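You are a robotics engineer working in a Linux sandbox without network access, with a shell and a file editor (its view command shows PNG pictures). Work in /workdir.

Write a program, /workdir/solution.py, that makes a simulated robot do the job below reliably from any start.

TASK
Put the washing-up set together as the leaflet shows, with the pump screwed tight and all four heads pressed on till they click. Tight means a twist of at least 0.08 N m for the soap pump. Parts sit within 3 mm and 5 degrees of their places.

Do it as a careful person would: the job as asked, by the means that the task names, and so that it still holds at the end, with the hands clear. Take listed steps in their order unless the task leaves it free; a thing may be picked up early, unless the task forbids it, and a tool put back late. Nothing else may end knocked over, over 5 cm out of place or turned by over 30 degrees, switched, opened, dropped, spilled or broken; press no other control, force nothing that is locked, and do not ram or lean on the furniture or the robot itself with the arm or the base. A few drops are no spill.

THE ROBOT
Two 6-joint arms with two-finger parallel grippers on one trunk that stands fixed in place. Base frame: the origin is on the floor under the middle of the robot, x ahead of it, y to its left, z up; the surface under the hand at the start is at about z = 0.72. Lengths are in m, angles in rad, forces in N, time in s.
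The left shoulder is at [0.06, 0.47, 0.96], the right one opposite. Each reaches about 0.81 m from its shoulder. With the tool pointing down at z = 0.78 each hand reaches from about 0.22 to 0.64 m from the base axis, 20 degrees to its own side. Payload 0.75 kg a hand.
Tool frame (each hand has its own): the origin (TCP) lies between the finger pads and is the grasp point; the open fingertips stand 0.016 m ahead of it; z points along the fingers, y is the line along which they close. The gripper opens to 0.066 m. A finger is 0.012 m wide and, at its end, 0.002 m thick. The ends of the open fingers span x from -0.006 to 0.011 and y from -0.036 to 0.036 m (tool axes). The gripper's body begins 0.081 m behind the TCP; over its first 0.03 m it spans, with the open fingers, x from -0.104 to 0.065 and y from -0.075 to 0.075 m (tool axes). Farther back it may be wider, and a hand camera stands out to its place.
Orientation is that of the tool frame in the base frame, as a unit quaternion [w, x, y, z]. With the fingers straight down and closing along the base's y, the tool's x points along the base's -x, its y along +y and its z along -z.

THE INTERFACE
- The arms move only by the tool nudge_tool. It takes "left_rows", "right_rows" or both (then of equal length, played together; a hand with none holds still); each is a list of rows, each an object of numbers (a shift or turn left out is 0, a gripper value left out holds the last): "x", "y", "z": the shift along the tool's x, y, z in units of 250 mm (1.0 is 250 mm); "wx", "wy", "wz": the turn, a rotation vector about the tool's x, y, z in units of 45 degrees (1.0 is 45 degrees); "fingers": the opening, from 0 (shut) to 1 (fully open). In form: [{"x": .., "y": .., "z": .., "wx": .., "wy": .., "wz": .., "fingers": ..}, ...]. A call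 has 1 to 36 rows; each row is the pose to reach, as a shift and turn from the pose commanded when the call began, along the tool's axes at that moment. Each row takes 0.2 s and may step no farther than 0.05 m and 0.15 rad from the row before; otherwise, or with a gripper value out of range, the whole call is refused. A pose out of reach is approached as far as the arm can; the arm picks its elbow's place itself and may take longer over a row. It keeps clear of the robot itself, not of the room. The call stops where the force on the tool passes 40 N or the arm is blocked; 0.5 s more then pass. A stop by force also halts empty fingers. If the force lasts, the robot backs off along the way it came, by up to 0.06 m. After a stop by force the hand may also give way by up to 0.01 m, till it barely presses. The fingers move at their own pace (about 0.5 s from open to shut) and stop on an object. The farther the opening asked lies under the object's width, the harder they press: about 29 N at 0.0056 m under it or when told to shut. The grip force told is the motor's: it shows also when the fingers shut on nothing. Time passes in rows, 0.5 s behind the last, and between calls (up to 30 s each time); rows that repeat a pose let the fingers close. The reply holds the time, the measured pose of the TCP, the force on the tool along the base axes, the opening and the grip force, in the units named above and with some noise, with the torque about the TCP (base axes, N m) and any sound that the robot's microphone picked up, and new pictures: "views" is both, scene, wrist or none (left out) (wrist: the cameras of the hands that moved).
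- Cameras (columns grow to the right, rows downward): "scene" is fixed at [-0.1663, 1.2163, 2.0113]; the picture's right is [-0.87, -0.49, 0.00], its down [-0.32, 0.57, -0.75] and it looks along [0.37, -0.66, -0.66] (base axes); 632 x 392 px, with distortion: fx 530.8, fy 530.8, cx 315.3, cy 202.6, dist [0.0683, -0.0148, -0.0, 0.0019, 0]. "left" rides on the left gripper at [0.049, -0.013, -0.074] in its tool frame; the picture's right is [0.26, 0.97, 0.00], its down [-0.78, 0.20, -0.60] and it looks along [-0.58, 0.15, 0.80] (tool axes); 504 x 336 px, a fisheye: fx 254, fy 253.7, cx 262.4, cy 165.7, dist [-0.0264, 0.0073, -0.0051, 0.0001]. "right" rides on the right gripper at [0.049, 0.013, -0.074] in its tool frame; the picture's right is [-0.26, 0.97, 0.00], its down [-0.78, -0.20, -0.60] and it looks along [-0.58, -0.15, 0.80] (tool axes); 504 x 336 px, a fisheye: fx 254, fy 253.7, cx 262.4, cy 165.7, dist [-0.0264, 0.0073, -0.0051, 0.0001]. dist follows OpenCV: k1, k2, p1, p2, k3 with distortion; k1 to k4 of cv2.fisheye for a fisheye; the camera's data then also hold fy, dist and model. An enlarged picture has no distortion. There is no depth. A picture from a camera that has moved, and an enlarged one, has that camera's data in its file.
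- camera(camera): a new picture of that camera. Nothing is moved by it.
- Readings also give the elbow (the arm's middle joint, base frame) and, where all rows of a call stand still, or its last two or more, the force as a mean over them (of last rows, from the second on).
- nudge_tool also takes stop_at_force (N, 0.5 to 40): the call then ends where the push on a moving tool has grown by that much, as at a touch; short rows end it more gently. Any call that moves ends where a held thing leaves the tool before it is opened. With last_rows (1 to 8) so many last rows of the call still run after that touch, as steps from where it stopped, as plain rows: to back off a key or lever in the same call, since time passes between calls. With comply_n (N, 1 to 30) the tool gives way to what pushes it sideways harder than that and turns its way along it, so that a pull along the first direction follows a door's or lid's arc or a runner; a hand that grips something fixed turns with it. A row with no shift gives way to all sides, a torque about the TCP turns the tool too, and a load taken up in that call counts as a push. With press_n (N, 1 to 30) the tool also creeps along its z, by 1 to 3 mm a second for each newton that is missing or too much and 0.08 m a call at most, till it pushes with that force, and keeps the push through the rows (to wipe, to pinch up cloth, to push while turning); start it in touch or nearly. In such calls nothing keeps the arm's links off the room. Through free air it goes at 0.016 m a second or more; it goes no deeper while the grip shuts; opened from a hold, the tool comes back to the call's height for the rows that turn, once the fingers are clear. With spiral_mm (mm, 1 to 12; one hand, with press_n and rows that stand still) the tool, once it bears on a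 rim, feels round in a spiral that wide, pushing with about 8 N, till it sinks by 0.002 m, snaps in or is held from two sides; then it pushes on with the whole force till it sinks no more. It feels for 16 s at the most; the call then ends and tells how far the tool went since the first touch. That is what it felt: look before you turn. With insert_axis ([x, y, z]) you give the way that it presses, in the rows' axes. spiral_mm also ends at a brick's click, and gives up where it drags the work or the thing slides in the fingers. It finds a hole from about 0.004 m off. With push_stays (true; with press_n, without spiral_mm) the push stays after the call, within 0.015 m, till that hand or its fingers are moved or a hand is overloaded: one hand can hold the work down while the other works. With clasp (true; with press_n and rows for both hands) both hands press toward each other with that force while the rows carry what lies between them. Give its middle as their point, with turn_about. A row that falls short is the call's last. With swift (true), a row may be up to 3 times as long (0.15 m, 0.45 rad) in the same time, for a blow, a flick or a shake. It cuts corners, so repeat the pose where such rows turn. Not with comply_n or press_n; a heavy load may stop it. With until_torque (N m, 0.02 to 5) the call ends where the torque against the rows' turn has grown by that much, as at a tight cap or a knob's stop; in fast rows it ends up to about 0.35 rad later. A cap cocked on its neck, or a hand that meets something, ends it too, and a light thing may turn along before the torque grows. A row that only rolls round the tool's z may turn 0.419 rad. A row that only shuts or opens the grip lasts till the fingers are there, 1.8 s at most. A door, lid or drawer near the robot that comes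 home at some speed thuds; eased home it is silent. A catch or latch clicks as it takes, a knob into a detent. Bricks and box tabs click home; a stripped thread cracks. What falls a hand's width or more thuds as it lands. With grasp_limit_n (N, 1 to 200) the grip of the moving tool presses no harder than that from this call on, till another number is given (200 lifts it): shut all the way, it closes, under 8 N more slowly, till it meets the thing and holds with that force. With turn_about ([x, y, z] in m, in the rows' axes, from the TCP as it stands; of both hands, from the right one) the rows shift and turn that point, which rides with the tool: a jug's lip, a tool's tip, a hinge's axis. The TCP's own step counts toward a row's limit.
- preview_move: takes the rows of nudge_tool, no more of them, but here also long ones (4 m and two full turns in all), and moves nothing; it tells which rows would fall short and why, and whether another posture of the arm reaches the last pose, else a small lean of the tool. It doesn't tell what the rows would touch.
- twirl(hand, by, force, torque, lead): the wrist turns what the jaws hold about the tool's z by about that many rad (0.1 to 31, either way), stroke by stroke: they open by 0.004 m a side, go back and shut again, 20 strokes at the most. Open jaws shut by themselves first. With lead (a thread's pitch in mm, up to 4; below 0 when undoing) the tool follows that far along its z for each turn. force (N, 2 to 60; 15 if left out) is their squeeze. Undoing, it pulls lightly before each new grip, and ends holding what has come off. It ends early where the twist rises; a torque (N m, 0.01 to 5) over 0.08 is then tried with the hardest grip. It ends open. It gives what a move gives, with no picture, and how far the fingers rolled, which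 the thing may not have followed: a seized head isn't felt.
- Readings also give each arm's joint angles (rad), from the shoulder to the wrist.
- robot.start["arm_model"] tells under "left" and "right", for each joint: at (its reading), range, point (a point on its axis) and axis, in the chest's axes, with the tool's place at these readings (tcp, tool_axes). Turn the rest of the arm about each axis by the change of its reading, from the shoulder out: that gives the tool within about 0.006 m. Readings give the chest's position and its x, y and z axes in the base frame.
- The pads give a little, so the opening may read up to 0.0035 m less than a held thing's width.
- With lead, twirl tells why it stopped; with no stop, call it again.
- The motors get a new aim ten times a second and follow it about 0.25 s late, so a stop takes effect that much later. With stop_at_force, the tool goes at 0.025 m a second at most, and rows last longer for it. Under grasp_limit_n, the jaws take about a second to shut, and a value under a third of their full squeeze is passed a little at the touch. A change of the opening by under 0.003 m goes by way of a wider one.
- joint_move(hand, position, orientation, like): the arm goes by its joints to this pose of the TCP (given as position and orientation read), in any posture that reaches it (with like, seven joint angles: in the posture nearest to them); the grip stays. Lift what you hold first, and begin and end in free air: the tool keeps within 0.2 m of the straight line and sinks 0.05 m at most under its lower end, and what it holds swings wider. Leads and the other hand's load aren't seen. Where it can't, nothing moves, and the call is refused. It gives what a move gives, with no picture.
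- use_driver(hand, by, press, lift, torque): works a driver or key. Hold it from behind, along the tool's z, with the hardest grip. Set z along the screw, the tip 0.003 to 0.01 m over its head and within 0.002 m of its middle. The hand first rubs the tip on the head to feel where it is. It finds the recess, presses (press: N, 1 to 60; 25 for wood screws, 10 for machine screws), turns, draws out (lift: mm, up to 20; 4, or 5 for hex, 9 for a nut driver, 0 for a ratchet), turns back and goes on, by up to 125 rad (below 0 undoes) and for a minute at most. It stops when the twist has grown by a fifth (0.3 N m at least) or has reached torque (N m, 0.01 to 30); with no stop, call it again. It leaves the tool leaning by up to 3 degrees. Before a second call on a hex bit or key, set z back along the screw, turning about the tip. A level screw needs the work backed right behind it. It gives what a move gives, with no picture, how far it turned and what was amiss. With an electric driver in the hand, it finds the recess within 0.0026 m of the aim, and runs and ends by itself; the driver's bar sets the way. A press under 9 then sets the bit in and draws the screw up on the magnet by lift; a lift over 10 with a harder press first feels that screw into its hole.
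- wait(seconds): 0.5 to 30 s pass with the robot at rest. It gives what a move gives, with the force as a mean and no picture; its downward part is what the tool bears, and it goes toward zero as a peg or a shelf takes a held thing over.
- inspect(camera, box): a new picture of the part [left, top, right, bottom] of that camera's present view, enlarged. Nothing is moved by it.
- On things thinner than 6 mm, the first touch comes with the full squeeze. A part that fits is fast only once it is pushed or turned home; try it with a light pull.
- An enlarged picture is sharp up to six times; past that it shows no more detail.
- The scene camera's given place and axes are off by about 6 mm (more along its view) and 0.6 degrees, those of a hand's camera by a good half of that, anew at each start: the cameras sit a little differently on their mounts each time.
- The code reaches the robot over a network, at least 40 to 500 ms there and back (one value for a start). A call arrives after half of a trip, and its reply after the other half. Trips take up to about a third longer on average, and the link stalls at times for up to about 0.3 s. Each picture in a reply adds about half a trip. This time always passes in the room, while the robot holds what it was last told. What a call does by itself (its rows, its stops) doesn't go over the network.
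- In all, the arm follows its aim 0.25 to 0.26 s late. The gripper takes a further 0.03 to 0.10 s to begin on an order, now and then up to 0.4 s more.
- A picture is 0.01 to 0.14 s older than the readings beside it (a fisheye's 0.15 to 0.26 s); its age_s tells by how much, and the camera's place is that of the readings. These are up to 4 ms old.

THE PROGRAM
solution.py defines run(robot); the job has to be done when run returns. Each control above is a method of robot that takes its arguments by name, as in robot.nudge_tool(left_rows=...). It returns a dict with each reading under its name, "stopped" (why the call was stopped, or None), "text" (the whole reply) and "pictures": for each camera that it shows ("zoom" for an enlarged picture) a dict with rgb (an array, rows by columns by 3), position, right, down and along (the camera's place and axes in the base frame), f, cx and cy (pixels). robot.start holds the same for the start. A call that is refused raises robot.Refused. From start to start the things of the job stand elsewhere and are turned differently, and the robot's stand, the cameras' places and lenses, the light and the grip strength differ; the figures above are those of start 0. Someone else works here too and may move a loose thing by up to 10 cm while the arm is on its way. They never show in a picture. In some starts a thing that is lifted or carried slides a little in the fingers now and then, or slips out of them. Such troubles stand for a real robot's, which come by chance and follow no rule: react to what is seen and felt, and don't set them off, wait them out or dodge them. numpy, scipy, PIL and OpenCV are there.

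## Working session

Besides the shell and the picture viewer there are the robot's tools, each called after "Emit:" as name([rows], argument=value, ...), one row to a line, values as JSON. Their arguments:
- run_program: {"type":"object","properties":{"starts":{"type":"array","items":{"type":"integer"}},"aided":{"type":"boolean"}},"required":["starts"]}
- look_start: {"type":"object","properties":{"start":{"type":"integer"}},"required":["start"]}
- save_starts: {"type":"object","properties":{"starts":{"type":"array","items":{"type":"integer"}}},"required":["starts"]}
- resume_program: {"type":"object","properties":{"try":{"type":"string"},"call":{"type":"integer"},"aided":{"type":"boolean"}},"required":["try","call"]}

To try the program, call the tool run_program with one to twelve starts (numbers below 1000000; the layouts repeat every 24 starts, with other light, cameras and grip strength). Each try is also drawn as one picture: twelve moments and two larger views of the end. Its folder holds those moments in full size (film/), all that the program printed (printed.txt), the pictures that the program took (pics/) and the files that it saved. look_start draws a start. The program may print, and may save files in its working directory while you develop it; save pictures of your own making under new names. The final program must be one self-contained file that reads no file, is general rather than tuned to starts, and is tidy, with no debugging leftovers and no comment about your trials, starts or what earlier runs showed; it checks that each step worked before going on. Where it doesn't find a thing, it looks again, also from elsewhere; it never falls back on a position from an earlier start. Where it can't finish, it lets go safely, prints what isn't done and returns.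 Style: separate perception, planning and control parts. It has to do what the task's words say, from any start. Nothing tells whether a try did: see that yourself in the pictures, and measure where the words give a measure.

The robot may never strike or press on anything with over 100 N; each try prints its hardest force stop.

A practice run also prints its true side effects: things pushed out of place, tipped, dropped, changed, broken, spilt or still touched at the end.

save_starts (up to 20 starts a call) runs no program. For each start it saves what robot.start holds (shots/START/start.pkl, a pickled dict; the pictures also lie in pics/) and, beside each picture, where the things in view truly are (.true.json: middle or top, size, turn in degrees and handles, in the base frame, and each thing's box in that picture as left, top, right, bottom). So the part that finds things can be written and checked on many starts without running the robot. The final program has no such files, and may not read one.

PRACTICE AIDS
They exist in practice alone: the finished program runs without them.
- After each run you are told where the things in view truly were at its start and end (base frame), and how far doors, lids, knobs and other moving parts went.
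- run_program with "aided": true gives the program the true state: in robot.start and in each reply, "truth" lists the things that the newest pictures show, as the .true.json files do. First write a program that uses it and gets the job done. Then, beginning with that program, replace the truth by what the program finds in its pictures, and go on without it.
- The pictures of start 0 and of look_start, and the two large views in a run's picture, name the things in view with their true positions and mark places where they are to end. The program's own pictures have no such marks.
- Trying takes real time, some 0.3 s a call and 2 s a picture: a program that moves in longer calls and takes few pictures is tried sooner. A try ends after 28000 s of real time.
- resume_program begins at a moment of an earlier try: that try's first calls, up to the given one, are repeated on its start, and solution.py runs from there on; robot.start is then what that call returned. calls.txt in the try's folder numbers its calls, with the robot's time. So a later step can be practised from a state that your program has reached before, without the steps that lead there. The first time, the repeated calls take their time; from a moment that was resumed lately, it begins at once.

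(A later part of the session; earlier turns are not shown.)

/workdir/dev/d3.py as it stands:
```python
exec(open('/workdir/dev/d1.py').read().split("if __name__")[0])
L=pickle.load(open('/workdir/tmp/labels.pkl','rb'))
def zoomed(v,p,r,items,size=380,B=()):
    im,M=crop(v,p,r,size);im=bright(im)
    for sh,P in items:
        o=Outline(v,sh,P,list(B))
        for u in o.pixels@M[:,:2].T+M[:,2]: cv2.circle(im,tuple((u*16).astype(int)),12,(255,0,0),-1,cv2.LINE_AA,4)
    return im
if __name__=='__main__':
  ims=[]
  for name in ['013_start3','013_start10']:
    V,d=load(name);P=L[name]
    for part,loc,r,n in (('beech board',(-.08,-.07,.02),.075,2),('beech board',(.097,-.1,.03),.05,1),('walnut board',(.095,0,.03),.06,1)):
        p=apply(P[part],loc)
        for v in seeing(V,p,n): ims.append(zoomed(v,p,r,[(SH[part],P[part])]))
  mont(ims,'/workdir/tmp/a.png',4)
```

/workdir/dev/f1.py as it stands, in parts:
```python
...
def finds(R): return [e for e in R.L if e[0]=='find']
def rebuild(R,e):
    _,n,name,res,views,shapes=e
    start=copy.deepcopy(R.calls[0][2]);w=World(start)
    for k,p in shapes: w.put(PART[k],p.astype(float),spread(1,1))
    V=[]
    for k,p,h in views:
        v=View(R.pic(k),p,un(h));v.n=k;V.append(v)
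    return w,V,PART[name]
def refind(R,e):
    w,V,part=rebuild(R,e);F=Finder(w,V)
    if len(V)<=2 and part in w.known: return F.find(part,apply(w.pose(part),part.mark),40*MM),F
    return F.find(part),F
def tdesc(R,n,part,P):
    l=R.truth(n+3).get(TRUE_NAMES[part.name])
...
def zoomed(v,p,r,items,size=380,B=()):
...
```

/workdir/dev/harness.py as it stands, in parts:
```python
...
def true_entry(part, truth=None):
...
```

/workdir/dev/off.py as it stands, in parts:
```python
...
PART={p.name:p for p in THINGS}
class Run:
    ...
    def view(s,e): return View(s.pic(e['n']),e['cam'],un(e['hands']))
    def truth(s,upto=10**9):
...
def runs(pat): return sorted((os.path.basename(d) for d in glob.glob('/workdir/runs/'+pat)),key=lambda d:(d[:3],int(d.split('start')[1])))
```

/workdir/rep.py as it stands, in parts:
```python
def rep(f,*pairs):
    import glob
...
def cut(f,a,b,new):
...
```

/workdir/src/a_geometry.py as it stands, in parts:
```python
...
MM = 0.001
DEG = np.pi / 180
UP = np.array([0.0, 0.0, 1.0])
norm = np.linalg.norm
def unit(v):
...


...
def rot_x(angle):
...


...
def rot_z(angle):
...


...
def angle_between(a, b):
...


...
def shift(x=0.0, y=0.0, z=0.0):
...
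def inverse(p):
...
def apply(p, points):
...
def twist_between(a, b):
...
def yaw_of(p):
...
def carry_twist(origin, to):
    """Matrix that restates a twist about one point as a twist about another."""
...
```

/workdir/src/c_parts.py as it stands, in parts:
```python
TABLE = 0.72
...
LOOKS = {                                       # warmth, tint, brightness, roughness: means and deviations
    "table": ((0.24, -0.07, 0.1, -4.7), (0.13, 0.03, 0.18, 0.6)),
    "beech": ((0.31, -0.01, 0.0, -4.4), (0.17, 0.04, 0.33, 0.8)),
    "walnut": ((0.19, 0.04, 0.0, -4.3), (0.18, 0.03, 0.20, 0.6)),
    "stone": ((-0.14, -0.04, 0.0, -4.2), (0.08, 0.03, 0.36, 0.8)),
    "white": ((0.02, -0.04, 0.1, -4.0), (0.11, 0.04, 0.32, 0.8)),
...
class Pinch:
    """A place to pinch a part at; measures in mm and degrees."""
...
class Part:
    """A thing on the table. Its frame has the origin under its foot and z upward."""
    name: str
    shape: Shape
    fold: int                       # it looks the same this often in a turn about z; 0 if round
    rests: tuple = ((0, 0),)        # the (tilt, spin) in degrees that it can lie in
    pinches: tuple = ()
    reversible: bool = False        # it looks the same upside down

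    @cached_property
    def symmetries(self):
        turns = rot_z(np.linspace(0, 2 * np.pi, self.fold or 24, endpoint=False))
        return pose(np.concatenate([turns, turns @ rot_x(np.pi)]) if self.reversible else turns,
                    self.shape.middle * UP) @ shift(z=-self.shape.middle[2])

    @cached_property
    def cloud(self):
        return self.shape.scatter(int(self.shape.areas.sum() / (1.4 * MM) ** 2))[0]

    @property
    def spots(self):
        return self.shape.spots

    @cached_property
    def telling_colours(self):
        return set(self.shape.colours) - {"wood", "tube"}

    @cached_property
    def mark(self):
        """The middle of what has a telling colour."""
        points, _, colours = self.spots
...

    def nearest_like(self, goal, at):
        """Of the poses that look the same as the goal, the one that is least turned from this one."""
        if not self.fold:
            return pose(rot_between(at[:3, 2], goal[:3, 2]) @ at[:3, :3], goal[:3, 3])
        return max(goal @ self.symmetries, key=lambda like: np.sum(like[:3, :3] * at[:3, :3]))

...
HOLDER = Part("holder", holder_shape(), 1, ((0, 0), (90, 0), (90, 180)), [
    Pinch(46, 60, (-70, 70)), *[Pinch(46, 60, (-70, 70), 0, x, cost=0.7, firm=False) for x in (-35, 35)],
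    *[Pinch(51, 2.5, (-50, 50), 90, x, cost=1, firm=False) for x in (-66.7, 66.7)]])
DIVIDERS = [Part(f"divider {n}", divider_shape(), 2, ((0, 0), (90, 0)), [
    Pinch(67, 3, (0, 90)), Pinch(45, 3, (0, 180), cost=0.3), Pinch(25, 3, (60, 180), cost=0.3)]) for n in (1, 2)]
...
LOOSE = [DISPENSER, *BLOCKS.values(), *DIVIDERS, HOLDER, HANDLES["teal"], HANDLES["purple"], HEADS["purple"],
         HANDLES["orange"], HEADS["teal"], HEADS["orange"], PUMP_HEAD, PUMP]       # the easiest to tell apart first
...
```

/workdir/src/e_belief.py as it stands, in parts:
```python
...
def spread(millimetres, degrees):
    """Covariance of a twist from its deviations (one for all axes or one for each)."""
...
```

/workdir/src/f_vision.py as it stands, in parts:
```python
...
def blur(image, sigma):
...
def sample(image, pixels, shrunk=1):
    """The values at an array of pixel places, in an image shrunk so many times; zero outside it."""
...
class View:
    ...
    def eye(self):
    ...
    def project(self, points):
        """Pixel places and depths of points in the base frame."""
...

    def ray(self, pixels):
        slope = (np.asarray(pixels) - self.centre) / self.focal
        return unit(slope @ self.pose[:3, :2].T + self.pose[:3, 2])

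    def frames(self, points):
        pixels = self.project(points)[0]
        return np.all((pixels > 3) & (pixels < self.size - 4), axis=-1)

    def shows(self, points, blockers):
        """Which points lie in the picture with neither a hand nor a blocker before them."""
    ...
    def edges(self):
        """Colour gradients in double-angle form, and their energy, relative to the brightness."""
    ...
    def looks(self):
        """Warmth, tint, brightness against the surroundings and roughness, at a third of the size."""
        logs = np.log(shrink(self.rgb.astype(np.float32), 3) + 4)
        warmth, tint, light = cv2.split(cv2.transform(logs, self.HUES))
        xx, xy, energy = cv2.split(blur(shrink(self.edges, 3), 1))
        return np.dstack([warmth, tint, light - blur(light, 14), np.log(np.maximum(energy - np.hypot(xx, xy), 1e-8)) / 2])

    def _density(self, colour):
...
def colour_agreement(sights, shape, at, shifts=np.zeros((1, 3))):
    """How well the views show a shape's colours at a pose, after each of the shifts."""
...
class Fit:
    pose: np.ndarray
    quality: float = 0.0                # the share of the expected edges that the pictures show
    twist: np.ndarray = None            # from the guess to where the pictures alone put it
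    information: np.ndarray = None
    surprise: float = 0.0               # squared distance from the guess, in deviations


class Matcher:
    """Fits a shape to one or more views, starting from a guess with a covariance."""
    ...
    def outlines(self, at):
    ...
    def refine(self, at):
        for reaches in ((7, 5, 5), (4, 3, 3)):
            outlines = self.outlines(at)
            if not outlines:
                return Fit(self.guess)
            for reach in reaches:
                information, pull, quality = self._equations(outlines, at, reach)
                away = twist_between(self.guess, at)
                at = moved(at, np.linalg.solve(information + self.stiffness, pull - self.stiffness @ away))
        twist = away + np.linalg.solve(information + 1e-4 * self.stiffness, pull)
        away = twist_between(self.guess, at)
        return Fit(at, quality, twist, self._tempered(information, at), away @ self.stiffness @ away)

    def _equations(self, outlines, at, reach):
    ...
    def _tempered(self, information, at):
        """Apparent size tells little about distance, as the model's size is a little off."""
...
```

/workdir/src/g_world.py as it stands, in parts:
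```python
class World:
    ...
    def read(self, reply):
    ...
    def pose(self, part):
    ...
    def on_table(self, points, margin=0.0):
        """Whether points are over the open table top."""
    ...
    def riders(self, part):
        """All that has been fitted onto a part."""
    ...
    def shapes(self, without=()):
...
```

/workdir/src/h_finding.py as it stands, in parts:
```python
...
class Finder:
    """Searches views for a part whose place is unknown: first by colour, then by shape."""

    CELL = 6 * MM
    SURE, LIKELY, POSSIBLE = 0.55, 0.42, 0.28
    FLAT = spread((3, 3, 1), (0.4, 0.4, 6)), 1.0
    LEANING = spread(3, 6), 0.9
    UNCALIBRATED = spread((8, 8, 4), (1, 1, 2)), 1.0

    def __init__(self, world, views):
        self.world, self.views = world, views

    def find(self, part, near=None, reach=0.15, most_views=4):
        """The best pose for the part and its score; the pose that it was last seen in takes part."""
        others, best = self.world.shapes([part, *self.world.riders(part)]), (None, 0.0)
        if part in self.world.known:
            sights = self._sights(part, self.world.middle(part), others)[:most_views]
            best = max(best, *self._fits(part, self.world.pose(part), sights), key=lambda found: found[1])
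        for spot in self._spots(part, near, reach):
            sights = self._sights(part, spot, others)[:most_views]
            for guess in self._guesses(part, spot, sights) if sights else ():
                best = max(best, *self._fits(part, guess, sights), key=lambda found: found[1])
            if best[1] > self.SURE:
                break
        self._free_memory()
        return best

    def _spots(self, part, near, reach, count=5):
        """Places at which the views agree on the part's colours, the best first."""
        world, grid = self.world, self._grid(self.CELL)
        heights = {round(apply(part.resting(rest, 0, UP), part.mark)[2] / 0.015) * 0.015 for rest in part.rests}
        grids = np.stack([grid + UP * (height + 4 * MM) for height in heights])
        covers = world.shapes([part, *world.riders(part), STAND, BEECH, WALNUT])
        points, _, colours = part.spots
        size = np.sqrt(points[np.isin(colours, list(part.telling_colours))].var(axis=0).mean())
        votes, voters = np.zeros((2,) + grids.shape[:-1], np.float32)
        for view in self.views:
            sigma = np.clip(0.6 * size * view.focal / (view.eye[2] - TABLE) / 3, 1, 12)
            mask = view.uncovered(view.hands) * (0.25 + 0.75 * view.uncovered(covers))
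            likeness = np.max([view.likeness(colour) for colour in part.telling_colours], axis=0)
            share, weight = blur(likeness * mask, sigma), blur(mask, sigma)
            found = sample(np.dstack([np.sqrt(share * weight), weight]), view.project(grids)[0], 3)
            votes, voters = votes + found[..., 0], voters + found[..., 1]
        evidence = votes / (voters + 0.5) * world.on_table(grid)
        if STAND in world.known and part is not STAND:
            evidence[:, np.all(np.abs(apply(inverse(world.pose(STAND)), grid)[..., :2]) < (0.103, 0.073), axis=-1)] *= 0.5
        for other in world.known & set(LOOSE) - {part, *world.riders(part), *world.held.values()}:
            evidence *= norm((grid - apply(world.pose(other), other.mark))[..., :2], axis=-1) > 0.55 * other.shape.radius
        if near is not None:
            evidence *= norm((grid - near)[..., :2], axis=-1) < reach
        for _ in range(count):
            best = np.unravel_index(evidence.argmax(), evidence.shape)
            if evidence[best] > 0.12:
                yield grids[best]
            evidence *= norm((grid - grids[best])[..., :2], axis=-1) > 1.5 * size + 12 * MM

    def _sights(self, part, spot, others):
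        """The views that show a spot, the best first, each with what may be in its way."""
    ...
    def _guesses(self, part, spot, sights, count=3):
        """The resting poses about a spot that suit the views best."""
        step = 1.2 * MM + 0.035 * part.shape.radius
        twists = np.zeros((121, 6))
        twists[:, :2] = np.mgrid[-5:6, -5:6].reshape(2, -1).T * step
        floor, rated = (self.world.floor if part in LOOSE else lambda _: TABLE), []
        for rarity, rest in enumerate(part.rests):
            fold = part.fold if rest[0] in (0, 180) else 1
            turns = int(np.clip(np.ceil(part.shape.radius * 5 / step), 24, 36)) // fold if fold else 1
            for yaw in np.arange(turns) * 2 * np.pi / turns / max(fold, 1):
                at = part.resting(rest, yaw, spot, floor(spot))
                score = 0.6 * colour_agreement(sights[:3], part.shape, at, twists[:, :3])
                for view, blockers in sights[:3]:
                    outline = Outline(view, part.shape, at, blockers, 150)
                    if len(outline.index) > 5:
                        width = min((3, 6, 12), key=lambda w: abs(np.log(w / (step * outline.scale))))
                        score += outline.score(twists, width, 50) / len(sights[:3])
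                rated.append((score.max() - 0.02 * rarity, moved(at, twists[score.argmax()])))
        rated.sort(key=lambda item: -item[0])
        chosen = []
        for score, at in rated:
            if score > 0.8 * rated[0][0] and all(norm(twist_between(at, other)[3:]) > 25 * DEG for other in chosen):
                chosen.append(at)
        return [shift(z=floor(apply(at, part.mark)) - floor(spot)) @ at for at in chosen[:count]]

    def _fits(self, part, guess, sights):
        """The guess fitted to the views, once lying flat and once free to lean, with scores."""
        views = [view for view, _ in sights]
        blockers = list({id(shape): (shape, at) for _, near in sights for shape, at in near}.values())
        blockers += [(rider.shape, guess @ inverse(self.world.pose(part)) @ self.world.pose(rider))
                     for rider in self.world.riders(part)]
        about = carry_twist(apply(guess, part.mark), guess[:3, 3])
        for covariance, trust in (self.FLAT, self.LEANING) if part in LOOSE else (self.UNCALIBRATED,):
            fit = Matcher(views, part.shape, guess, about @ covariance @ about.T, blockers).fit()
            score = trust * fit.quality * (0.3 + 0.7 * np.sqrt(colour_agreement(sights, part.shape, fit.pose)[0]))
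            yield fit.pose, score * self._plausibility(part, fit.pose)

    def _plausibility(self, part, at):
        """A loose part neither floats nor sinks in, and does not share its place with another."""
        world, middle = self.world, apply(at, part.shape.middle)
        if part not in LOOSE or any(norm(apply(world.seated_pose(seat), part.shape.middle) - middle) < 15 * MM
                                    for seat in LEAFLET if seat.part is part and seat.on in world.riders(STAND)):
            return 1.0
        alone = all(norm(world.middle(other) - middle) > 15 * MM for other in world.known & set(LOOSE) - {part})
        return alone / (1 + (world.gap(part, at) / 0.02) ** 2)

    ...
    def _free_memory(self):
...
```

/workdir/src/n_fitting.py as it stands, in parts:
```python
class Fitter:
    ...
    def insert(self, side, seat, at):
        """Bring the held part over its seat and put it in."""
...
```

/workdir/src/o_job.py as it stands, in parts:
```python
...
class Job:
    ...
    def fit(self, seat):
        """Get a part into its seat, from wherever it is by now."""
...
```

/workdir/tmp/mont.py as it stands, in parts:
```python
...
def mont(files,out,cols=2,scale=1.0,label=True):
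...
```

View /workdir/tmp/a.png

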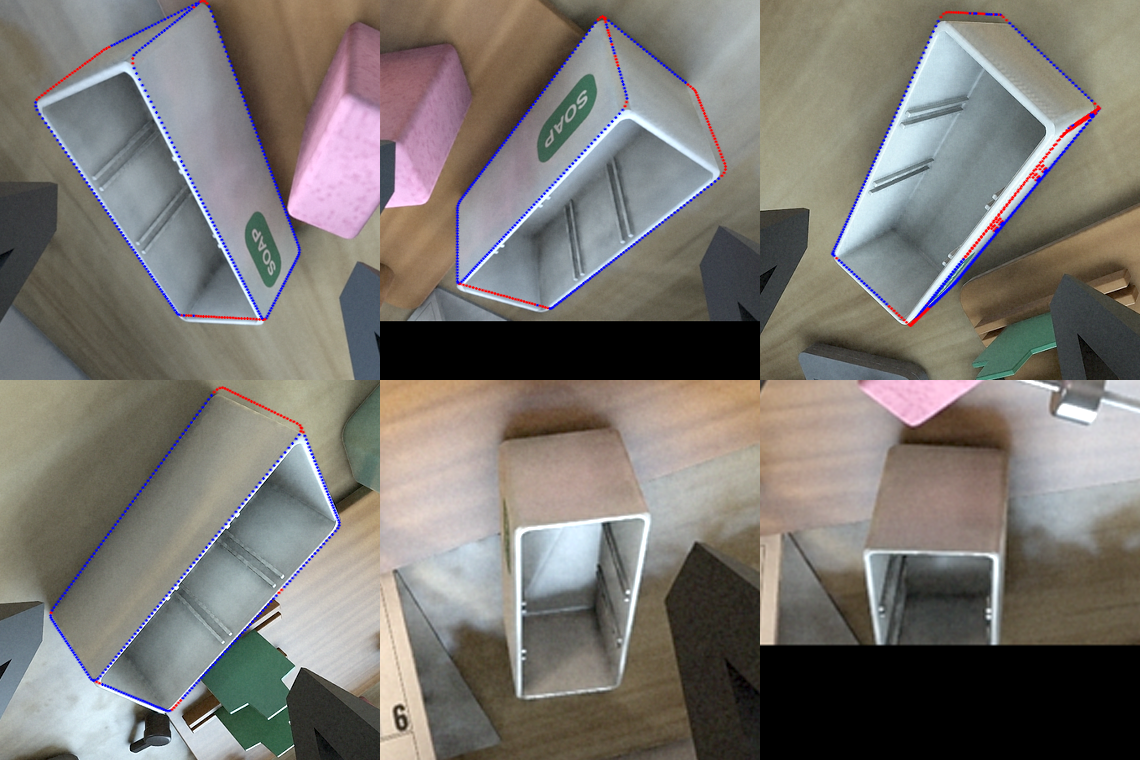

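```bash
cd /workdir && cat > tmp/t.py <<'EOF'
exec(open('/workdir/dev/f1.py').read())
m=HOLDER.shape.middle
AL=[shift(*m)@pose(rot_x(a*DEG)@rot_z(b*DEG))@shift(*-m) for a in (0,90,180,270) for b in (0,180)]
for name in runs('028*')+runs('020*'):
    R=Run(name)
    for e in [e for e in finds(R) if e[2]=='holder'][:2]:
        w,V,_=rebuild(R,e);F=Finder(w,V);P=e[3][0]
        if name=='028_start9':
            if len(V)<3: continue
            t=np.array(true_entry(HOLDER,R.truth())['centre'])
            print([ (s[:2]*1000).round() for s in F._spots(HOLDER,None,0,12)])
            P,s=F.find(HOLDER,t,.05);print('near',s)
        S=F._sights(HOLDER,apply(P,m),w.shapes([HOLDER]))[:4];out=[]
        for A in AL:
            G=P@A;about=carry_twist(apply(G,HOLDER.mark),G[:3,3])
            M=Matcher([v for v,_ in S],HOLDER.shape,G,about@spread(3,4)@about.T,w.shapes([HOLDER]));f=M.fit()
            L=sum(o.lengths.sum()/o.scale for o in M.outlines(f.pose))/len(S)
            out.append(f"t{angle_between(f.pose[:3,2],UP)/DEG:.0f} y{yaw_of(f.pose)/DEG:.0f} q{f.quality:.2f} L{L:.2f}")
        print(name,len(V),true_entry(HOLDER,R.truth(e[1]))['yaw'],' | '.join(out))
EOF
python tmp/t.py
```

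```text
028_start1 22 176.0 t7 y177 q0.76 L1.40 | t7 y-4 q0.65 L1.43 | t91 y177 q0.57 L0.76 | t91 y-4 q0.56 L0.77 | t173 y176 q0.87 L0.51 | t173 y-4 q0.87 L0.51 | t88 y177 q0.56 L0.74 | t88 y-4 q0.55 L0.74
028_start1 2 176.0 t7 y176 q0.69 L1.55 | t7 y-4 q0.49 L1.60 | t87 y176 q0.41 L0.90 | t89 y-4 q0.39 L0.89 | t173 y176 q0.75 L0.56 | t173 y-4 q0.75 L0.56 | t92 y177 q0.40 L0.84 | t92 y-3 q0.40 L0.87
028_start3 22 -45.0 t6 y-46 q0.75 L1.26 | t6 y134 q0.61 L1.23 | t84 y-44 q0.51 L1.19 | t85 y135 q0.51 L1.18 | t175 y-46 q0.88 L0.50 | t175 y134 q0.88 L0.50 | t94 y-44 q0.68 L0.50 | t94 y136 q0.68 L0.50
028_start3 2 -45.0 t6 y-46 q0.74 L1.54 | t6 y135 q0.63 L1.51 | t86 y-46 q0.38 L1.02 | t86 y134 q0.37 L1.02 | t174 y-46 q0.86 L0.52 | t174 y134 q0.86 L0.52 | t94 y-44 q0.60 L0.48 | t94 y136 q0.60 L0.48
028_start7 22 -179.0 t0 y-179 q0.79 L1.29 | t0 y1 q0.67 L1.33 | t89 y-179 q0.64 L0.84 | t89 y1 q0.64 L0.84 | t180 y-179 q0.91 L0.53 | t180 y1 q0.91 L0.53 | t90 y-180 q0.62 L0.59 | t90 y0 q0.64 L0.59
028_start7 2 -179.0 t0 y-180 q0.72 L1.58 | t0 y0 q0.54 L1.61 | t87 y-179 q0.47 L1.10 | t87 y1 q0.48 L1.07 | t180 y-180 q0.80 L0.60 | t180 y0 q0.80 L0.60 | t93 y-179 q0.57 L0.78 | t93 y1 q0.57 L0.79
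[array([192., 296.]), array([504.,   2.]), array([768., 296.]), array([768., 218.]), array([402.,  -4.]), array([366., -52.]), array([726., 422.]), array([ 714., -376.]), array([822., 242.]), array([ 534., -142.]), array([774., 158.]), array([762., 356.])]
near 0.42412051541490053
028_start9 22 -18.0 t5 y162 q0.72 L0.91 | t6 y-18 q0.73 L0.92 | t93 y161 q0.68 L0.51 | t93 y-19 q0.68 L0.51 | t175 y162 q0.85 L0.40 | t175 y-18 q0.85 L0.40 | t87 y161 q0.57 L0.74 | t87 y-19 q0.57 L0.75
028_start13 22 -91.0 t104 y89 q0.79 L0.49 | t104 y-91 q0.79 L0.49 | t167 y89 q0.86 L0.49 | t164 y-91 q0.85 L0.48 | t73 y90 q0.46 L1.33 | t73 y-90 q0.48 L1.30 | t13 y89 q0.56 L1.24 | t13 y-91 q0.74 L1.21
028_start13 2 -91.0 t105 y89 q0.72 L0.60 | t105 y-91 q0.72 L0.60 | t166 y89 q0.76 L0.61 | t166 y-91 q0.76 L0.61 | t73 y89 q0.42 L1.48 | t73 y-91 q0.42 L1.48 | t14 y89 q0.50 L1.70 | t14 y-91 q0.68 L1.71
028_start17 22 110.0 t89 y-71 q0.65 L0.69 | t89 y110 q0.64 L0.68 | t179 y-70 q0.83 L0.48 | t179 y110 q0.84 L0.48 | t91 y-70 q0.64 L0.54 | t91 y110 q0.64 L0.54 | t0 y-70 q0.64 L1.33 | t0 y110 q0.76 L1.29
028_start17 2 110.0 t93 y109 q0.59 L0.76 | t93 y-71 q0.60 L0.76 | t180 y110 q0.81 L0.61 | t180 y-70 q0.81 L0.61 | t87 y109 q0.47 L1.07 | t87 y-70 q0.46 L1.06 | t0 y110 q0.73 L1.65 | t0 y-70 q0.56 L1.66
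020_start0 22 174.0 t90 y-7 q0.87 L0.31 | t90 y173 q0.87 L0.31 | t180 y-7 q0.96 L0.36 | t178 y173 q0.90 L0.39 | t90 y-7 q0.87 L0.31 | t90 y173 q0.87 L0.31 | t0 y-7 q0.71 L1.39 | t1 y173 q0.77 L1.33
020_start0 2 174.0 t0 y173 q0.63 L1.70 | t0 y-7 q0.48 L1.72 | t86 y173 q0.45 L1.07 | t86 y-7 q0.46 L1.07 | t180 y173 q0.69 L0.60 | t180 y-7 q0.69 L0.60 | t90 y173 q0.43 L0.93 | t90 y-7 q0.43 L0.93
020_start2 22 102.0 t1 y103 q0.74 L1.42 | t0 y-77 q0.59 L1.40 | t90 y104 q0.75 L0.51 | t90 y-76 q0.75 L0.50 | t180 y103 q0.88 L0.53 | t180 y-77 q0.88 L0.53 | t89 y103 q0.60 L1.02 | t90 y-77 q0.60 L1.03
020_start2 2 102.0 t1 y103 q0.66 L1.62 | t1 y-77 q0.52 L1.66 | t95 y102 q0.60 L0.43 | t95 y-78 q0.59 L0.43 | t179 y103 q0.66 L0.46 | t179 y-77 q0.67 L0.46 | t83 y103 q0.48 L0.82 | t83 y-78 q0.40 L0.83
020_start3 22 -45.0 t94 y135 q0.70 L0.50 | t94 y-45 q0.70 L0.50 | t175 y134 q0.89 L0.50 | t175 y-46 q0.89 L0.50 | t85 y135 q0.52 L1.18 | t85 y-45 q0.51 L1.20 | t5 y134 q0.62 L1.21 | t6 y-46 q0.75 L1.24
020_start3 2 -45.0 t6 y-45 q0.75 L1.62 | t6 y135 q0.62 L1.59 | t85 y-45 q0.36 L1.02 | t81 y135 q0.47 L1.00 | t174 y-45 q0.83 L0.51 | t174 y135 q0.83 L0.51 | t95 y-46 q0.63 L0.47 | t95 y135 q0.66 L0.47
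020_start4 22 -113.0 t90 y68 q0.83 L0.42 | t90 y-112 q0.83 L0.42 | t179 y67 q0.90 L0.45 | t179 y-113 q0.88 L0.44 | t88 y67 q0.50 L1.49 | t88 y-113 q0.50 L1.50 | t0 y67 q0.54 L1.33 | t0 y-113 q0.73 L1.41
020_start4 2 -113.0 t0 y-113 q0.70 L1.62 | t0 y67 q0.49 L1.64 | t87 y-112 q0.40 L1.38 | t87 y68 q0.40 L1.41 | t180 y-113 q0.76 L0.59 | t180 y67 q0.76 L0.59 | t91 y-113 q0.71 L0.46 | t91 y67 q0.71 L0.46
```

```bash
cd /workdir && grep -l "labels.pkl" dev/*.py; ls runs | grep "^013\|^019\|^018" | tr '\n' ' '; for f in $(grep -l "Finder(" dev/d*.py); do echo "## $f"; wc -l $f; done; cat dev/d5.py 2>/dev/null | head -50
```

```text
dev/d2.py
dev/d3.py
dev/fakex.py
013_start1 013_start10 013_start13 013_start17 013_start18 013_start19 013_start2 013_start3 013_start4 013_start7 013_start8 013_start9 018_start0 018_start2 018_start3 018_start4 019_start0 019_start2 019_start3 019_start4 ## dev/d6.py
24 dev/d6.py
## dev/d7.py
8 dev/d7.py
"labelled pixel features"
exec(open('/workdir/dev/d3.py').read().split("\nif __name__")[0])
F=[]
for k,name in enumerate(D):
    V,d=load(name);P=L[name];mid=(P['beech board']+P['walnut board'])[:3,3]/2
    X,Y=np.meshgrid(np.arange(.22,mid[0]+.3,.012),np.arange(-.58,.58,.012)+mid[1]);T=np.stack([X,Y,X*0+TABLE],-1).reshape(-1,3);T=T[(T[:,0]<mid[0]+.12)|(abs(T[:,1]-mid[1])>.26)]
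    for v in V:
        f=v.looks;B=[(SH[a],b) for a,b in P.items()]
        for part in THINGS+[None]:
            if part is None: pts=T;col=np.array(['table']*len(T))
            else:
                p,nn,col=part.spots;pts=apply(P[part.name],p);ok=np.sum(nn@P[part.name][:3,:3].T*unit(v.eye-pts),1)>.35;pts,col=pts[ok],col[ok]
            ok=v.shows(pts,B)
            if ok.sum()<1: continue
            x=sample(f,v.project(pts[ok])[0],3)
            F.append((np.full(len(x),k*2+(v.side=='left')),col[ok],x,np.full(len(x),part.name if part else 'table'),pts[ok]))
        del v.edges
pickle.dump([np.concatenate(a) for a in zip(*F)],open('/workdir/tmp/feats.pkl','wb'))
```

```bash
cd /workdir && cat dev/d6.py; cat dev/fakex.py | head -30
```

```text
"test the finder on calibrated surveys"
exec(open('/workdir/dev/d3.py').read().split("\nif __name__")[0])
def err(part,A,B):
    d=norm(apply(A,part.shape.middle)-apply(B,part.shape.middle))/MM
    if part.fold==0: return d,angle_between(A[:3,2],B[:3,2])/DEG
    S=[rot_z(2*np.pi*k/part.fold)@f for k in range(part.fold) for f in ([np.eye(3),rot_x(np.pi)] if 'block' in part.name else [np.eye(3)])]
    return d,min(norm(rot_vector(A[:3,:3].T@B[:3,:3]@s)) for s in S)/DEG
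ORDER=[WALNUT,BEECH,DISPENSER,*BLOCKS.values(),*DIVIDERS,HOLDER,*[HANDLES[c] for c in ("teal","purple")],HEADS["purple"],HANDLES["orange"],HEADS["teal"],HEADS["orange"],PUMP_HEAD,PUMP]
_f=Finder._fits;TR=[]
def f(s,part,g,si):
    R=list(_f(s,part,g,si));TR.extend((r,getattr(s,'coarse',0)) for r in R);return R
Finder._fits=f
if __name__=='__main__':
  for name in [n for n in D if n.split('start')[1] in sys.argv[1].split(',')] if ',' in sys.argv[1] else list(D)[int(sys.argv[1])::2]:
    V,d=load(name);w=World(Run(name).calls[0][2]);w.put(STAND,d['stand'],spread(1,1));t0=time.time();out=[]
    for part in ORDER:
        TR.clear();t1=time.time();at,sc=Finder(w,V).find(part) if part in LOOSE else Finder(w,V).find_board(part)
        if part.name=='divider 1' and err(part,at,L[name]['divider 2'])[0]<20: L[name]['divider 1'],L[name]['divider 2']=L[name]['divider 2'],L[name]['divider 1']
        E=[(err(part,r[0],L[name][part.name]),r[1],c) for r,c in TR];good=[e for e in E if e[0][0]<5 and e[0][1]<10];bad=[e for e in E if e not in good]
        e=err(part,at,L[name][part.name]) if at is not None else (999,999);ok=e[0]<5 and e[1]<10
        out.append(f"{'' if ok else '!!'+part.name+'(%d,%d)'%e}{max([g[1] for g in good]+[0])*100:.0f}/{max([g[1] for g in bad]+[0])*100:.0f}")
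        if len(sys.argv)>2 and not ok: print(part.name,round(time.time()-t1,1),[(round(a[0]),round(a[1]),round(float(b),2),round(float(c),2)) for a,b,c in sorted(E,key=lambda e:-e[1])[:6]])
        w.put(part,at if ok else L[name][part.name],spread(1,1))
    print(name[9:],round(time.time()-t0),'s',' '.join(out),flush=True)
# offline crash test: perfect vision
import os
_L = pickle.load(open('/workdir/tmp/labels.pkl', 'rb'))['013_start' + os.environ['LAY']]
Eyes.follow = lambda s, view, name, *a: Fit(np.eye(4), 1.0)
Finder.find = lambda s, part, *a, **k: (s.world.pose(part) if part in s.world.known else _L[part.name], 1.0)
Finder.find_board = lambda s, part: (_L[part.name], 1.0)
hook(Motion, 'grip', lambda s, r, side, o, *a, **k: o == 0 and (REC.robot.w.__setitem__(side, JOB.hands.grasps[side].width), s.world.openings.__setitem__(side, JOB.hands.grasps[side].width)))
hook(Job, '__init__', lambda s, r, *a: globals().__setitem__('JOB', s))
_lower = Motion.advance
Motion.advance = lambda s, t, to, step: _lower(s, t, max(to, 0), step) and to >= 0
hook(Fitter, '_press', before=lambda s, *a: setattr(s.motion, 'clicks', s.motion.clicks + 1))
_stroke = Screwer._stroke
Screwer._stroke = lambda s, side, q: (_stroke(s, side, q)[0], q > 20)
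```

```bash
cd /workdir && python - <<'EOF'
from rep import *
rep('f','''    surprise: float = 0.0               # squared distance from the guess, in deviations
''','''    surprise: float = 0.0               # squared distance from the guess, in deviations
    length: float = 0.0                 # of the expected edges, in all the views
''','''        return Fit(at, quality, twist, self._tempered(information, at), away @ self.stiffness @ away)
''','''        return Fit(at, quality, twist, self._tempered(information, at), away @ self.stiffness @ away,
                   sum(outline.lengths.sum() / outline.scale for outline in outlines))
''')
rep('c','''    reversible: bool = False        # it looks the same upside down
''','''    reversible: bool = False        # it looks the same upside down
    look_alikes: tuple = ()         # turns (about x, about z) in degrees that leave its outer outline about the same
''','''    *[Pinch(51, 2.5, (-50, 50), 90, x, cost=1, firm=False) for x in (-66.7, 66.7)]])
''','''    *[Pinch(51, 2.5, (-50, 50), 90, x, cost=1, firm=False) for x in (-66.7, 66.7)]],
    look_alikes=tuple(itertools.product((0, 90, 180, 270), (0, 180))))
''')
rep('h','''            if best[1] > self.SURE:
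                break
        self._free_memory()
''','''            if best[1] > self.SURE:
                break
        if part.look_alikes and best[1] > self.POSSIBLE / 2:
            sights = self._sights(part, apply(best[0], part.mark), others)[:most_views]
            best = max(self._fits(part, self._best_look_alike(part, best[0], sights), sights), key=lambda found: found[1])
        self._free_memory()
''','''        points, _, colours = part.spots
        size = np.sqrt(points[np.isin(colours, list(part.telling_colours))].var(axis=0).mean())
''','''        size = part.mark_size
''','''        twists = np.zeros((121, 6))
        twists[:, :2] = np.mgrid[-5:6, -5:6].reshape(2, -1).T * step
''','''        span = int(max(5, 1.4 * part.mark_size / step))
        twists = np.mgrid[-span:span + 1, -span:span + 1].reshape(2, -1).T * step @ np.eye(2, 6)
''')
cut('h','''    def _fits(self, part, guess, sights):''','''    def _plausibility''','''    def _match(self, part, guess, covariance, sights):
        blockers = list({id(shape): (shape, at) for _, near in sights for shape, at in near}.values())
        blockers += [(rider.shape, guess @ inverse(self.world.pose(part)) @ self.world.pose(rider))
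                     for rider in self.world.riders(part)]
        about = carry_twist(apply(guess, part.mark), guess[:3, 3])
        return Matcher([view for view, _ in sights], part.shape, guess, about @ covariance @ about.T, blockers).fit()

    def _fits(self, part, guess, sights):
        """The guess fitted to the views, once lying flat and once free to lean, with scores."""
        for covariance, trust in (self.FLAT, self.LEANING) if part in LOOSE else (self.UNCALIBRATED,):
            fit = self._match(part, guess, covariance, sights)
            colours = 0.3 + 0.7 * np.sqrt(colour_agreement(sights, part.shape, fit.pose)[0])
            in_view = np.sqrt(min(fit.length / (3 * part.shape.radius), 1))
            yield fit.pose, trust * fit.quality * colours * in_view * self._plausibility(part, fit.pose)

    def _best_look_alike(self, part, at, sights):
        """Of the poses with the same outer outline, the one that accounts for the most edges."""
        turns = (shift(*part.shape.middle) @ pose(rot_x(x * DEG) @ rot_z(z * DEG)) @ shift(*-part.shape.middle)
                 for x, z in part.look_alikes)
        fits = (self._match(part, at @ turn, self.LEANING[0], sights) for turn in turns)
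        return max(fits, key=lambda fit: (fit.quality - self.BY_CHANCE) * fit.length).pose

''')
rep('h','''    FLAT = spread''','''    BY_CHANCE = 0.35                    # the share of its edges that a wrong pose finds
    FLAT = spread''','''        """A loose part neither floats nor sinks in, and does not share its place with another."""''','''        """A loose part lies on the table, neither floats nor sinks in, and does not share its place with another."""''',
'''        return alone / (1 +''','''        return alone * world.on_table(middle, 0.2 * part.shape.radius) / (1 +''')
cut('c','''    @cached_property
    def mark(self):''','''    def nearest_like''','''    @cached_property
    def telling_points(self):
        points, _, colours = self.spots
        return points[np.isin(colours, list(self.telling_colours))]

    @cached_property
    def mark(self):
        return self.telling_points.mean(axis=0)

    @cached_property
    def mark_size(self):
        return np.sqrt(self.telling_points.var(axis=0).mean())

''')
EOF
(python dev/d6.py 0 > tmp/o0.txt 2>&1 &  python dev/d6.py 1 > tmp/o1.txt 2>&1; wait); cat tmp/o0.txt tmp/o1.txt
```

```text
0 21 s 53/22 41/13 62/54 84/0 76/0 59/23 56/0 52/59 69/0 71/0 74/0 68/23 75/35 79/0 63/49 56/0
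2 31 s 39/29 46/20 50/40 77/0 69/0 61/0 66/0 57/52 72/0 73/0 84/0 66/22 66/0 57/0 53/46 62/0
4 24 s 46/32 47/15 66/0 82/0 79/0 62/0 61/0 51/57 69/0 67/0 71/0 62/0 69/38 73/0 54/46 57/0
8 26 s 56/26 41/15 68/0 77/40 80/0 58/26 58/0 55/56 73/0 68/0 77/0 65/23 72/43 80/0 60/49 62/0
10 24 s 62/36 50/17 60/29 82/0 80/0 64/0 64/29 60/44 67/0 70/0 79/0 71/0 70/43 78/0 59/48 58/45
17 35 s 49/29 48/22 60/33 78/0 74/0 65/0 60/0 57/49 68/0 70/0 70/0 67/22 69/0 59/25 51/50 63/0
19 27 s 52/27 46/18 66/49 78/0 78/0 62/0 62/25 59/61 70/0 71/0 77/0 66/21 75/0 67/0 51/50 61/0
1 29 s 55/25 46/18 65/0 82/38 76/0 64/0 63/0 57/45 70/0 70/0 73/0 69/0 65/42 75/0 61/44 58/0
3 31 s 49/29 45/20 66/0 80/0 60/0 62/0 62/30 58/47 66/0 66/0 72/0 70/0 72/0 72/68 65/59 64/0
7 28 s 51/30 49/23 64/0 78/0 77/0 68/0 59/0 59/49 74/0 75/21 73/49 74/19 70/42 83/0 54/50 70/0
9 27 s 45/33 44/21 62/37 85/0 77/0 69/0 60/0 48/40 69/0 64/0 77/0 !!orange handle(10,0)0/34 69/0 69/0 64/53 58/0
13 37 s 53/32 40/14 61/38 85/0 65/0 57/0 59/0 51/43 63/0 66/0 77/0 66/18 67/46 81/0 47/42 65/0
18 18 s 59/29 44/14 67/39 80/0 70/45 62/0 61/0 54/64 71/0 73/16 68/55 75/0 73/0 78/0 64/55 55/0
```

```bash
cd /workdir && cat > dev/f2.py <<'EOF'
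"f2.py RUNGLOB [name]: replay finds; prints the doubtful ones"
exec(open('/workdir/dev/f1.py').read())
for name in runs(sys.argv[1]):
    R=Run(name);seen={}
    for e in finds(R):
        if e[2]=='stand' or (len(sys.argv)>2 and e[2]!=sys.argv[2]): continue
        seen[e[2]]=seen.get(e[2],0)+1
        if seen[e[2]]>3: continue
        (P,s),F=refind(R,e);part=PART[e[2]];O=e[3][0]
        same=P is not None and O is not None and norm(apply(P,part.shape.middle)-apply(O,part.shape.middle))<3*MM and norm(twist_between(part.nearest_like(O,P),P)[3:])<8*DEG
        if not same or s<.5 or len(sys.argv)>2: print(name,e[1],e[2],len(F.views),f"{e[3][1]:.2f}->{s:.2f}",'same' if same else 'CHANGED',tdesc(R,e[1],part,P),flush=True)
EOF
(python dev/f2.py '028_start?' > tmp/o0.txt 2>&1 &  python dev/f2.py '028_start1?' > tmp/o1.txt 2>&1; wait); cat tmp/o0.txt tmp/o1.txt
```

```text
028_start1 92 holder 2 0.47->0.47 same err [6. 2. 0.] tilt 7/7 yaw 176/176.0
028_start1 121 holder 2 0.49->0.49 same err [ 6.  0. -0.] tilt 0/0 yaw -121/-121.0
028_start1 212 divider 2 2 0.48->0.48 same err [ 5.  1. -0.] tilt 3/4 yaw 90/-90.0
028_start1 308 pump 2 0.42->0.42 same err [ 4.  1. -0.] tilt 90/90 yaw -175/-175.0
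028_start1 333 pump 2 0.42->0.42 same err [6. 1. 1.] tilt 89/88 yaw -90/-89.0
028_start1 548 pump head 2 0.36->0.36 same err [6. 1. 0.] tilt 0/0 yaw -115/-113.0
028_start1 576 pump head 2 0.41->0.41 same err [ 6.  1. -0.] tilt 1/0 yaw -90/-89.0
028_start3 549 pump head 2 0.19->0.19 same err [ 72. -62.  -1.] tilt 0/0 yaw 67/74.0
028_start3 1157 teal handle 2 0.42->0.42 same err [-4.  1.  1.] tilt 1/0 yaw -2/-90.0
028_start7 123 holder 2 0.50->0.50 same err [10. -8.  1.] tilt 0/0 yaw -180/-179.0
028_start7 159 divider 1 2 0.50->0.50 same err [ 7. -6. -0.] tilt 3/4 yaw 89/-90.0
028_start7 207 divider 2 2 0.42->0.42 same err [ 6. -5. -0.] tilt 3/4 yaw 89/-90.0
028_start7 304 pump 2 0.45->0.45 same err [ 6. -8.  2.] tilt 90/90 yaw 134/135.0
028_start7 332 pump 2 0.40->0.40 same err [11. -5. -0.] tilt 90/90 yaw -90/-89.0
028_start7 578 pump head 2 0.29->0.29 same err [ 7. -4.  5.] tilt 30/29 yaw 159/159.0
028_start9 65 holder 22 0.47->0.47 CHANGED err [ 2. -4.  2.] tilt 6/6 yaw -19/-18.0
028_start9 65 orange handle 22 0.32->0.32 same err [ -22. -206.  -45.] tilt 90/0 yaw -90/-90.0
028_start9 69 orange handle 2 0.29->0.29 same err [ -95. -222.  -55.] tilt 90/0 yaw 90/-90.0
028_start9 77 orange handle 4 0.23->0.64 CHANGED err [-1. -4.  1.] tilt 0/0 yaw 6/-90.0
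028_start9 153 pump head 2 0.43->0.43 same err [ 1. -2. -0.] tilt 1/0 yaw 92/91.0
028_start9 208 holder 2 0.29->0.00 CHANGED none
028_start13 65 divider 2 22 0.50->0.50 same err [ 2.  5. -0.] tilt 4/4 yaw 91/-90.0
028_start13 65 holder 22 0.52->0.55 CHANGED err [1. 7. 2.] tilt 13/14 yaw -91/-91.0
028_start13 102 pump 2 0.01->0.01 same err [  17. -113.    2.] tilt 93/90 yaw -83/-37.0
028_start13 167 holder 2 0.50->0.49 CHANGED err [1. 3. 0.] tilt 14/14 yaw -91/-91.0
028_start13 176 holder 2 0.51->0.49 CHANGED err [2. 4. 0.] tilt 14/14 yaw -91/-91.0
028_start17 65 holder 22 0.47->0.57 CHANGED err [ 1. -7.  0.] tilt 0/0 yaw 110/110.0
028_start17 74 holder 2 0.41->0.50 CHANGED err [ 1. -7. -0.] tilt 0/0 yaw 110/110.0
028_start17 78 holder 2 0.48->0.49 same err [ 1. -6.  0.] tilt 0/0 yaw 110/110.0
028_start17 315 pump 2 0.49->0.49 same err [  6. -11.   1.] tilt 89/90 yaw -48/-47.0
028_start17 547 pump head 2 0.45->0.45 same err [-1. -9.  5.] tilt 31/30 yaw 25/26.0
```

```bash
cd /workdir && cat > tmp/t.py <<'EOF'
exec(open('/workdir/dev/f1.py').read())
ims=[]
for name,n in (('028_start7',578),('028_start1',548),('028_start17',547),('028_start7',332)):
    R=Run(name);e=[e for e in finds(R) if e[1]==n][0];part=PART[e[2]]
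    (P,s),F=refind(R,e);S=F._sights(part,apply(P,part.mark),F.world.shapes([part]))
    print(name,n,s,colour_agreement(S,part.shape,P),[round(Matcher([v],part.shape,P,spread(1,1),b).fit().quality,2) for v,b in S],F._match(part,P,spread(1,1),S).quality)
    for v in F.views: ims.append(zoomed(v,apply(P,part.shape.middle),part.shape.radius*1.2,[(part.shape,P)],280))
mont(ims,'/workdir/tmp/a.png',4)
EOF
python tmp/t.py
```

```text
028_start7 578 0.28779386250167416 [0.15] [np.float64(0.61), np.float64(0.61)] 0.5608565577013855
028_start1 548 0.36423574628021177 [0.18] [np.float64(0.63), np.float64(0.68)] 0.6165775481616789
028_start17 547 0.45290526348151294 [0.45] [np.float64(0.65), np.float64(0.57)] 0.5969906891108594
028_start7 332 0.39509853550938395 [0.26] [np.float64(0.68), np.float64(0.6)] 0.6031906047858724
```

View /workdir/tmp/a.png

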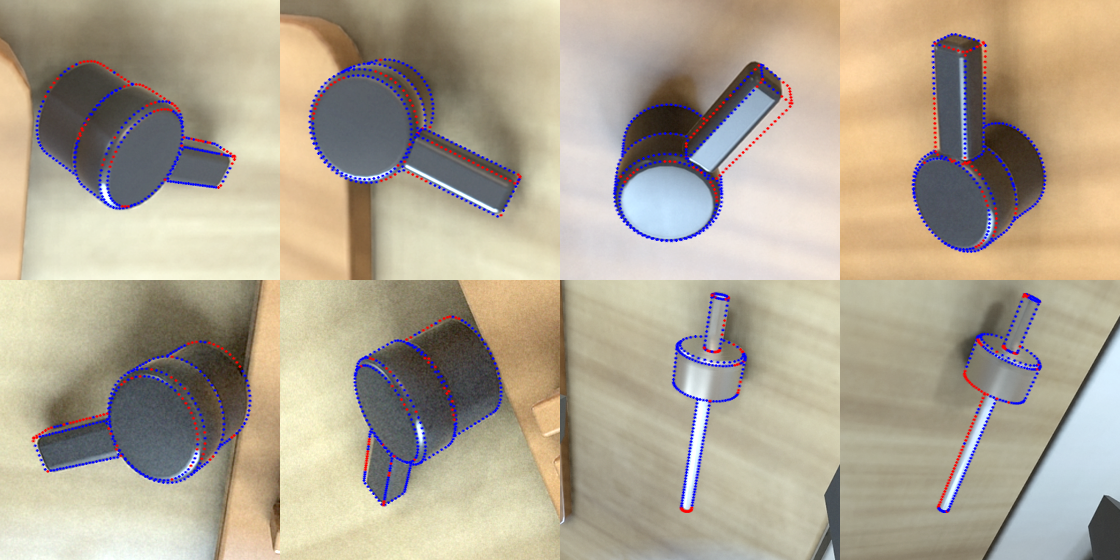

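```bash
cd /workdir && python - <<'EOF'
exec(open('/workdir/dev/f1.py').read())
R=Run('028_start7');e=[e for e in finds(R) if len(e[4])==22][0];w,V,p=rebuild(R,e)
print([(round(v.focal),v.size[0],round(v.focal*max(-v.pose[2,2],.5)/(v.eye[2]-TABLE)/3*0.024)) for v in V[:8]])
EOF
python - <<'EOF'
import sys; sys.path.insert(0,'/workdir')
from rep import *
rep('f','''        return np.dstack([warmth, tint, light - blur(light, 14), np.log(np.maximum(energy - np.hypot(xx, xy), 1e-8)) / 2])
''','''        around = blur(light, self.pixels_on_table(26 * MM) / 3)
        return np.dstack([warmth, tint, light - around, np.log(np.maximum(energy - np.hypot(xx, xy), 1e-8)) / 2])
''','''    def frames(self, points):''','''    def pixels_on_table(self, length):
        """About how long a length on the table looks."""
        return length * self.focal * max(-self.pose[2, 2], 0.5) / max(self.eye[2] - TABLE, 0.1)

    def frames(self, points):''')
rep('h','np.clip(0.6 * size * view.focal / (view.eye[2] - TABLE) / 3, 1, 12)','np.clip(view.pixels_on_table(0.65 * size) / 3, 1, 12)')
EOF
cd /workdir; python tmp/t.py; grep -n "\.ray(" src/*.py
```

```text
[(392, np.int64(504), 6), (392, np.int64(504), 7), (392, np.int64(504), 7), (392, np.int64(504), 8), (392, np.int64(504), 8), (392, np.int64(504), 9), (392, np.int64(504), 8), (392, np.int64(504), 9)]
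028_start7 578 0.32596058460092886 [0.25] [np.float64(0.61), np.float64(0.61)] 0.5608565577013855
028_start1 548 0.3797758582817175 [0.21] [np.float64(0.63), np.float64(0.68)] 0.6165775481616789
028_start17 547 0.4938868824973707 [0.59] [np.float64(0.65), np.float64(0.57)] 0.5969906891108594
028_start7 332 0.3973603098494615 [0.27] [np.float64(0.68), np.float64(0.6)] 0.6031906047858724
```

```bash
cd /workdir && python - <<'EOF'
from rep import *
rep('f','pixels_on_table(26 * MM)','pixels_on_table(42 * MM)')
cut('f','    def ray(self','    def pixels_on_table','')
EOF
cat > tmp/t2.py <<'EOF'
exec(open('/workdir/dev/f1.py').read())
Z={};SC={}
for name in runs('028*')+runs('020*'):
    R=Run(name);done=set()
    for e in finds(R):
        if len(e[4])!=2 or e[3][1]<.285 or e[2] in done or (name,e[1]) in (('028_start9',69),('028_start9',208)): continue
        done.add(e[2]);part=PART[e[2]]
        (P,s),F=refind(R,e);SC.setdefault(e[2],[]).append(round(s*100))
        for v,B in F._sights(part,apply(P,part.mark),F.world.shapes([part])):
            p,nn,col=part.spots;pts=apply(P,p);ok=np.sum(nn@P[:3,:3].T*unit(v.eye-pts),1)>.35;pts,col=pts[ok],col[ok];ok=v.shows(pts,B+[(part.shape,P)])
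            x=sample(v.looks,v.project(pts[ok])[0],3)
            for c in set(col[ok]): Z.setdefault(c,[]).append(x[col[ok]==c])
for c,x in Z.items():
    x=np.vstack(x);print(c,np.median(x,0),(np.percentile(x,84,0)-np.percentile(x,16,0))/2,LOOKS[c])
print(SC)
EOF
python tmp/t2.py
```

```text
stone [-0.19 -0.04  0.16 -4.84] [0.07 0.03 0.33 0.72] ((-0.14, -0.04, 0.0, -4.2), (0.08, 0.03, 0.36, 0.8))
white [-0.06 -0.05  0.13 -4.7 ] [0.11 0.04 0.26 0.62] ((0.02, -0.04, 0.1, -4.0), (0.11, 0.04, 0.32, 0.8))
green [-0.04 -0.67 -0.34 -4.57] [0.1  0.08 0.18 0.54] ((0.03, -0.55, -0.3, -3.5), (0.12, 0.15, 0.35, 0.8))
mint [-0.13 -0.28  0.01 -4.91] [0.14 0.06 0.29 0.66] ((-0.03, -0.25, 0.1, -4.0), (0.16, 0.06, 0.4, 0.9))
chrome [ 0.05 -0.03 -0.21 -4.05] [0.15 0.03 0.36 0.88] ((0.07, -0.03, 0.0, -2.9), (0.13, 0.035, 0.4, 0.6))
tube [-0.09 -0.03  0.51 -4.79] [0.07 0.02 0.25 0.68] ((-0.06, -0.03, 0.5, -3.6), (0.08, 0.03, 0.28, 1.0))
black [-0.09 -0.03 -0.83 -4.28] [0.21 0.04 0.4  0.71] ((0.04, -0.03, -0.7, -3.1), (0.18, 0.04, 0.45, 0.7))
blue [-0.55 -0.23 -0.05 -4.53] [0.14 0.03 0.33 0.33] ((-0.56, -0.23, 0.0, -3.9), (0.14, 0.05, 0.4, 0.8))
pink [ 0.13  0.4   0.02 -4.71] [0.16 0.05 0.35 0.43] ((0.13, 0.38, 0.1, -4.0), (0.14, 0.06, 0.4, 0.8))
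wood [ 0.67 -0.1   0.09 -4.39] [0.12 0.04 0.44 0.6 ] ((0.63, -0.09, 0.0, -3.3), (0.12, 0.04, 0.4, 0.8))
teal [-0.29 -0.55 -0.15 -4.1 ] [0.14 0.15 0.37 0.61] ((-0.26, -0.48, -0.1, -3.1), (0.17, 0.15, 0.4, 0.7))
orange [ 1.1  -0.03 -0.16 -4.09] [0.23 0.08 0.44 0.6 ] ((0.88, 0.0, -0.1, -3.0), (0.26, 0.08, 0.4, 0.7))
purple [-0.15  0.51  0.02 -4.15] [0.11 0.09 0.38 0.58] ((-0.1, 0.39, -0.1, -3.1), (0.14, 0.15, 0.4, 0.7))
bristle [ 0.13 -0.07 -0.09 -2.94] [0.1  0.03 0.39 0.38] ((0.13, -0.06, -0.1, -2.7), (0.13, 0.045, 0.37, 0.35))
yellow [ 0.72 -0.35  0.05 -4.58] [0.18 0.04 0.46 0.41] ((0.61, -0.33, 0.2, -3.8), (0.15, 0.05, 0.4, 0.8))
{'stand': [70, 68, 74, 60, 70, 48, 61, 68, 70, 63], 'holder': [47, 54, 50, 49, 50, 41, 47, 54, 46], 'divider 1': [50, 55, 51, 53, 51, 53, 54, 49], 'divider 2': [49, 56, 43, 60, 40, 59, 49, 47], 'dispenser': [53, 61, 56, 60, 59, 54, 48, 61, 54], 'pump': [42, 56, 45, 54, 50, 56, 52, 55, 41], 'pump head': [38, 42, 33, 46, 50], 'blue block': [74, 83, 85, 85, 85, 84, 85, 84], 'pink block': [80, 78, 78, 83, 77, 80, 70], 'teal handle': [59, 42, 67, 62, 64, 59], 'orange handle': [56, 58, 69, 62, 61, 61, 55], 'purple handle': [58, 57, 66, 64, 61, 58], 'teal head': [63, 58, 60, 61, 31, 56, 68], 'orange head': [67, 68, 63, 74, 65], 'purple head': [63, 63, 63, 60, 55]}
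```

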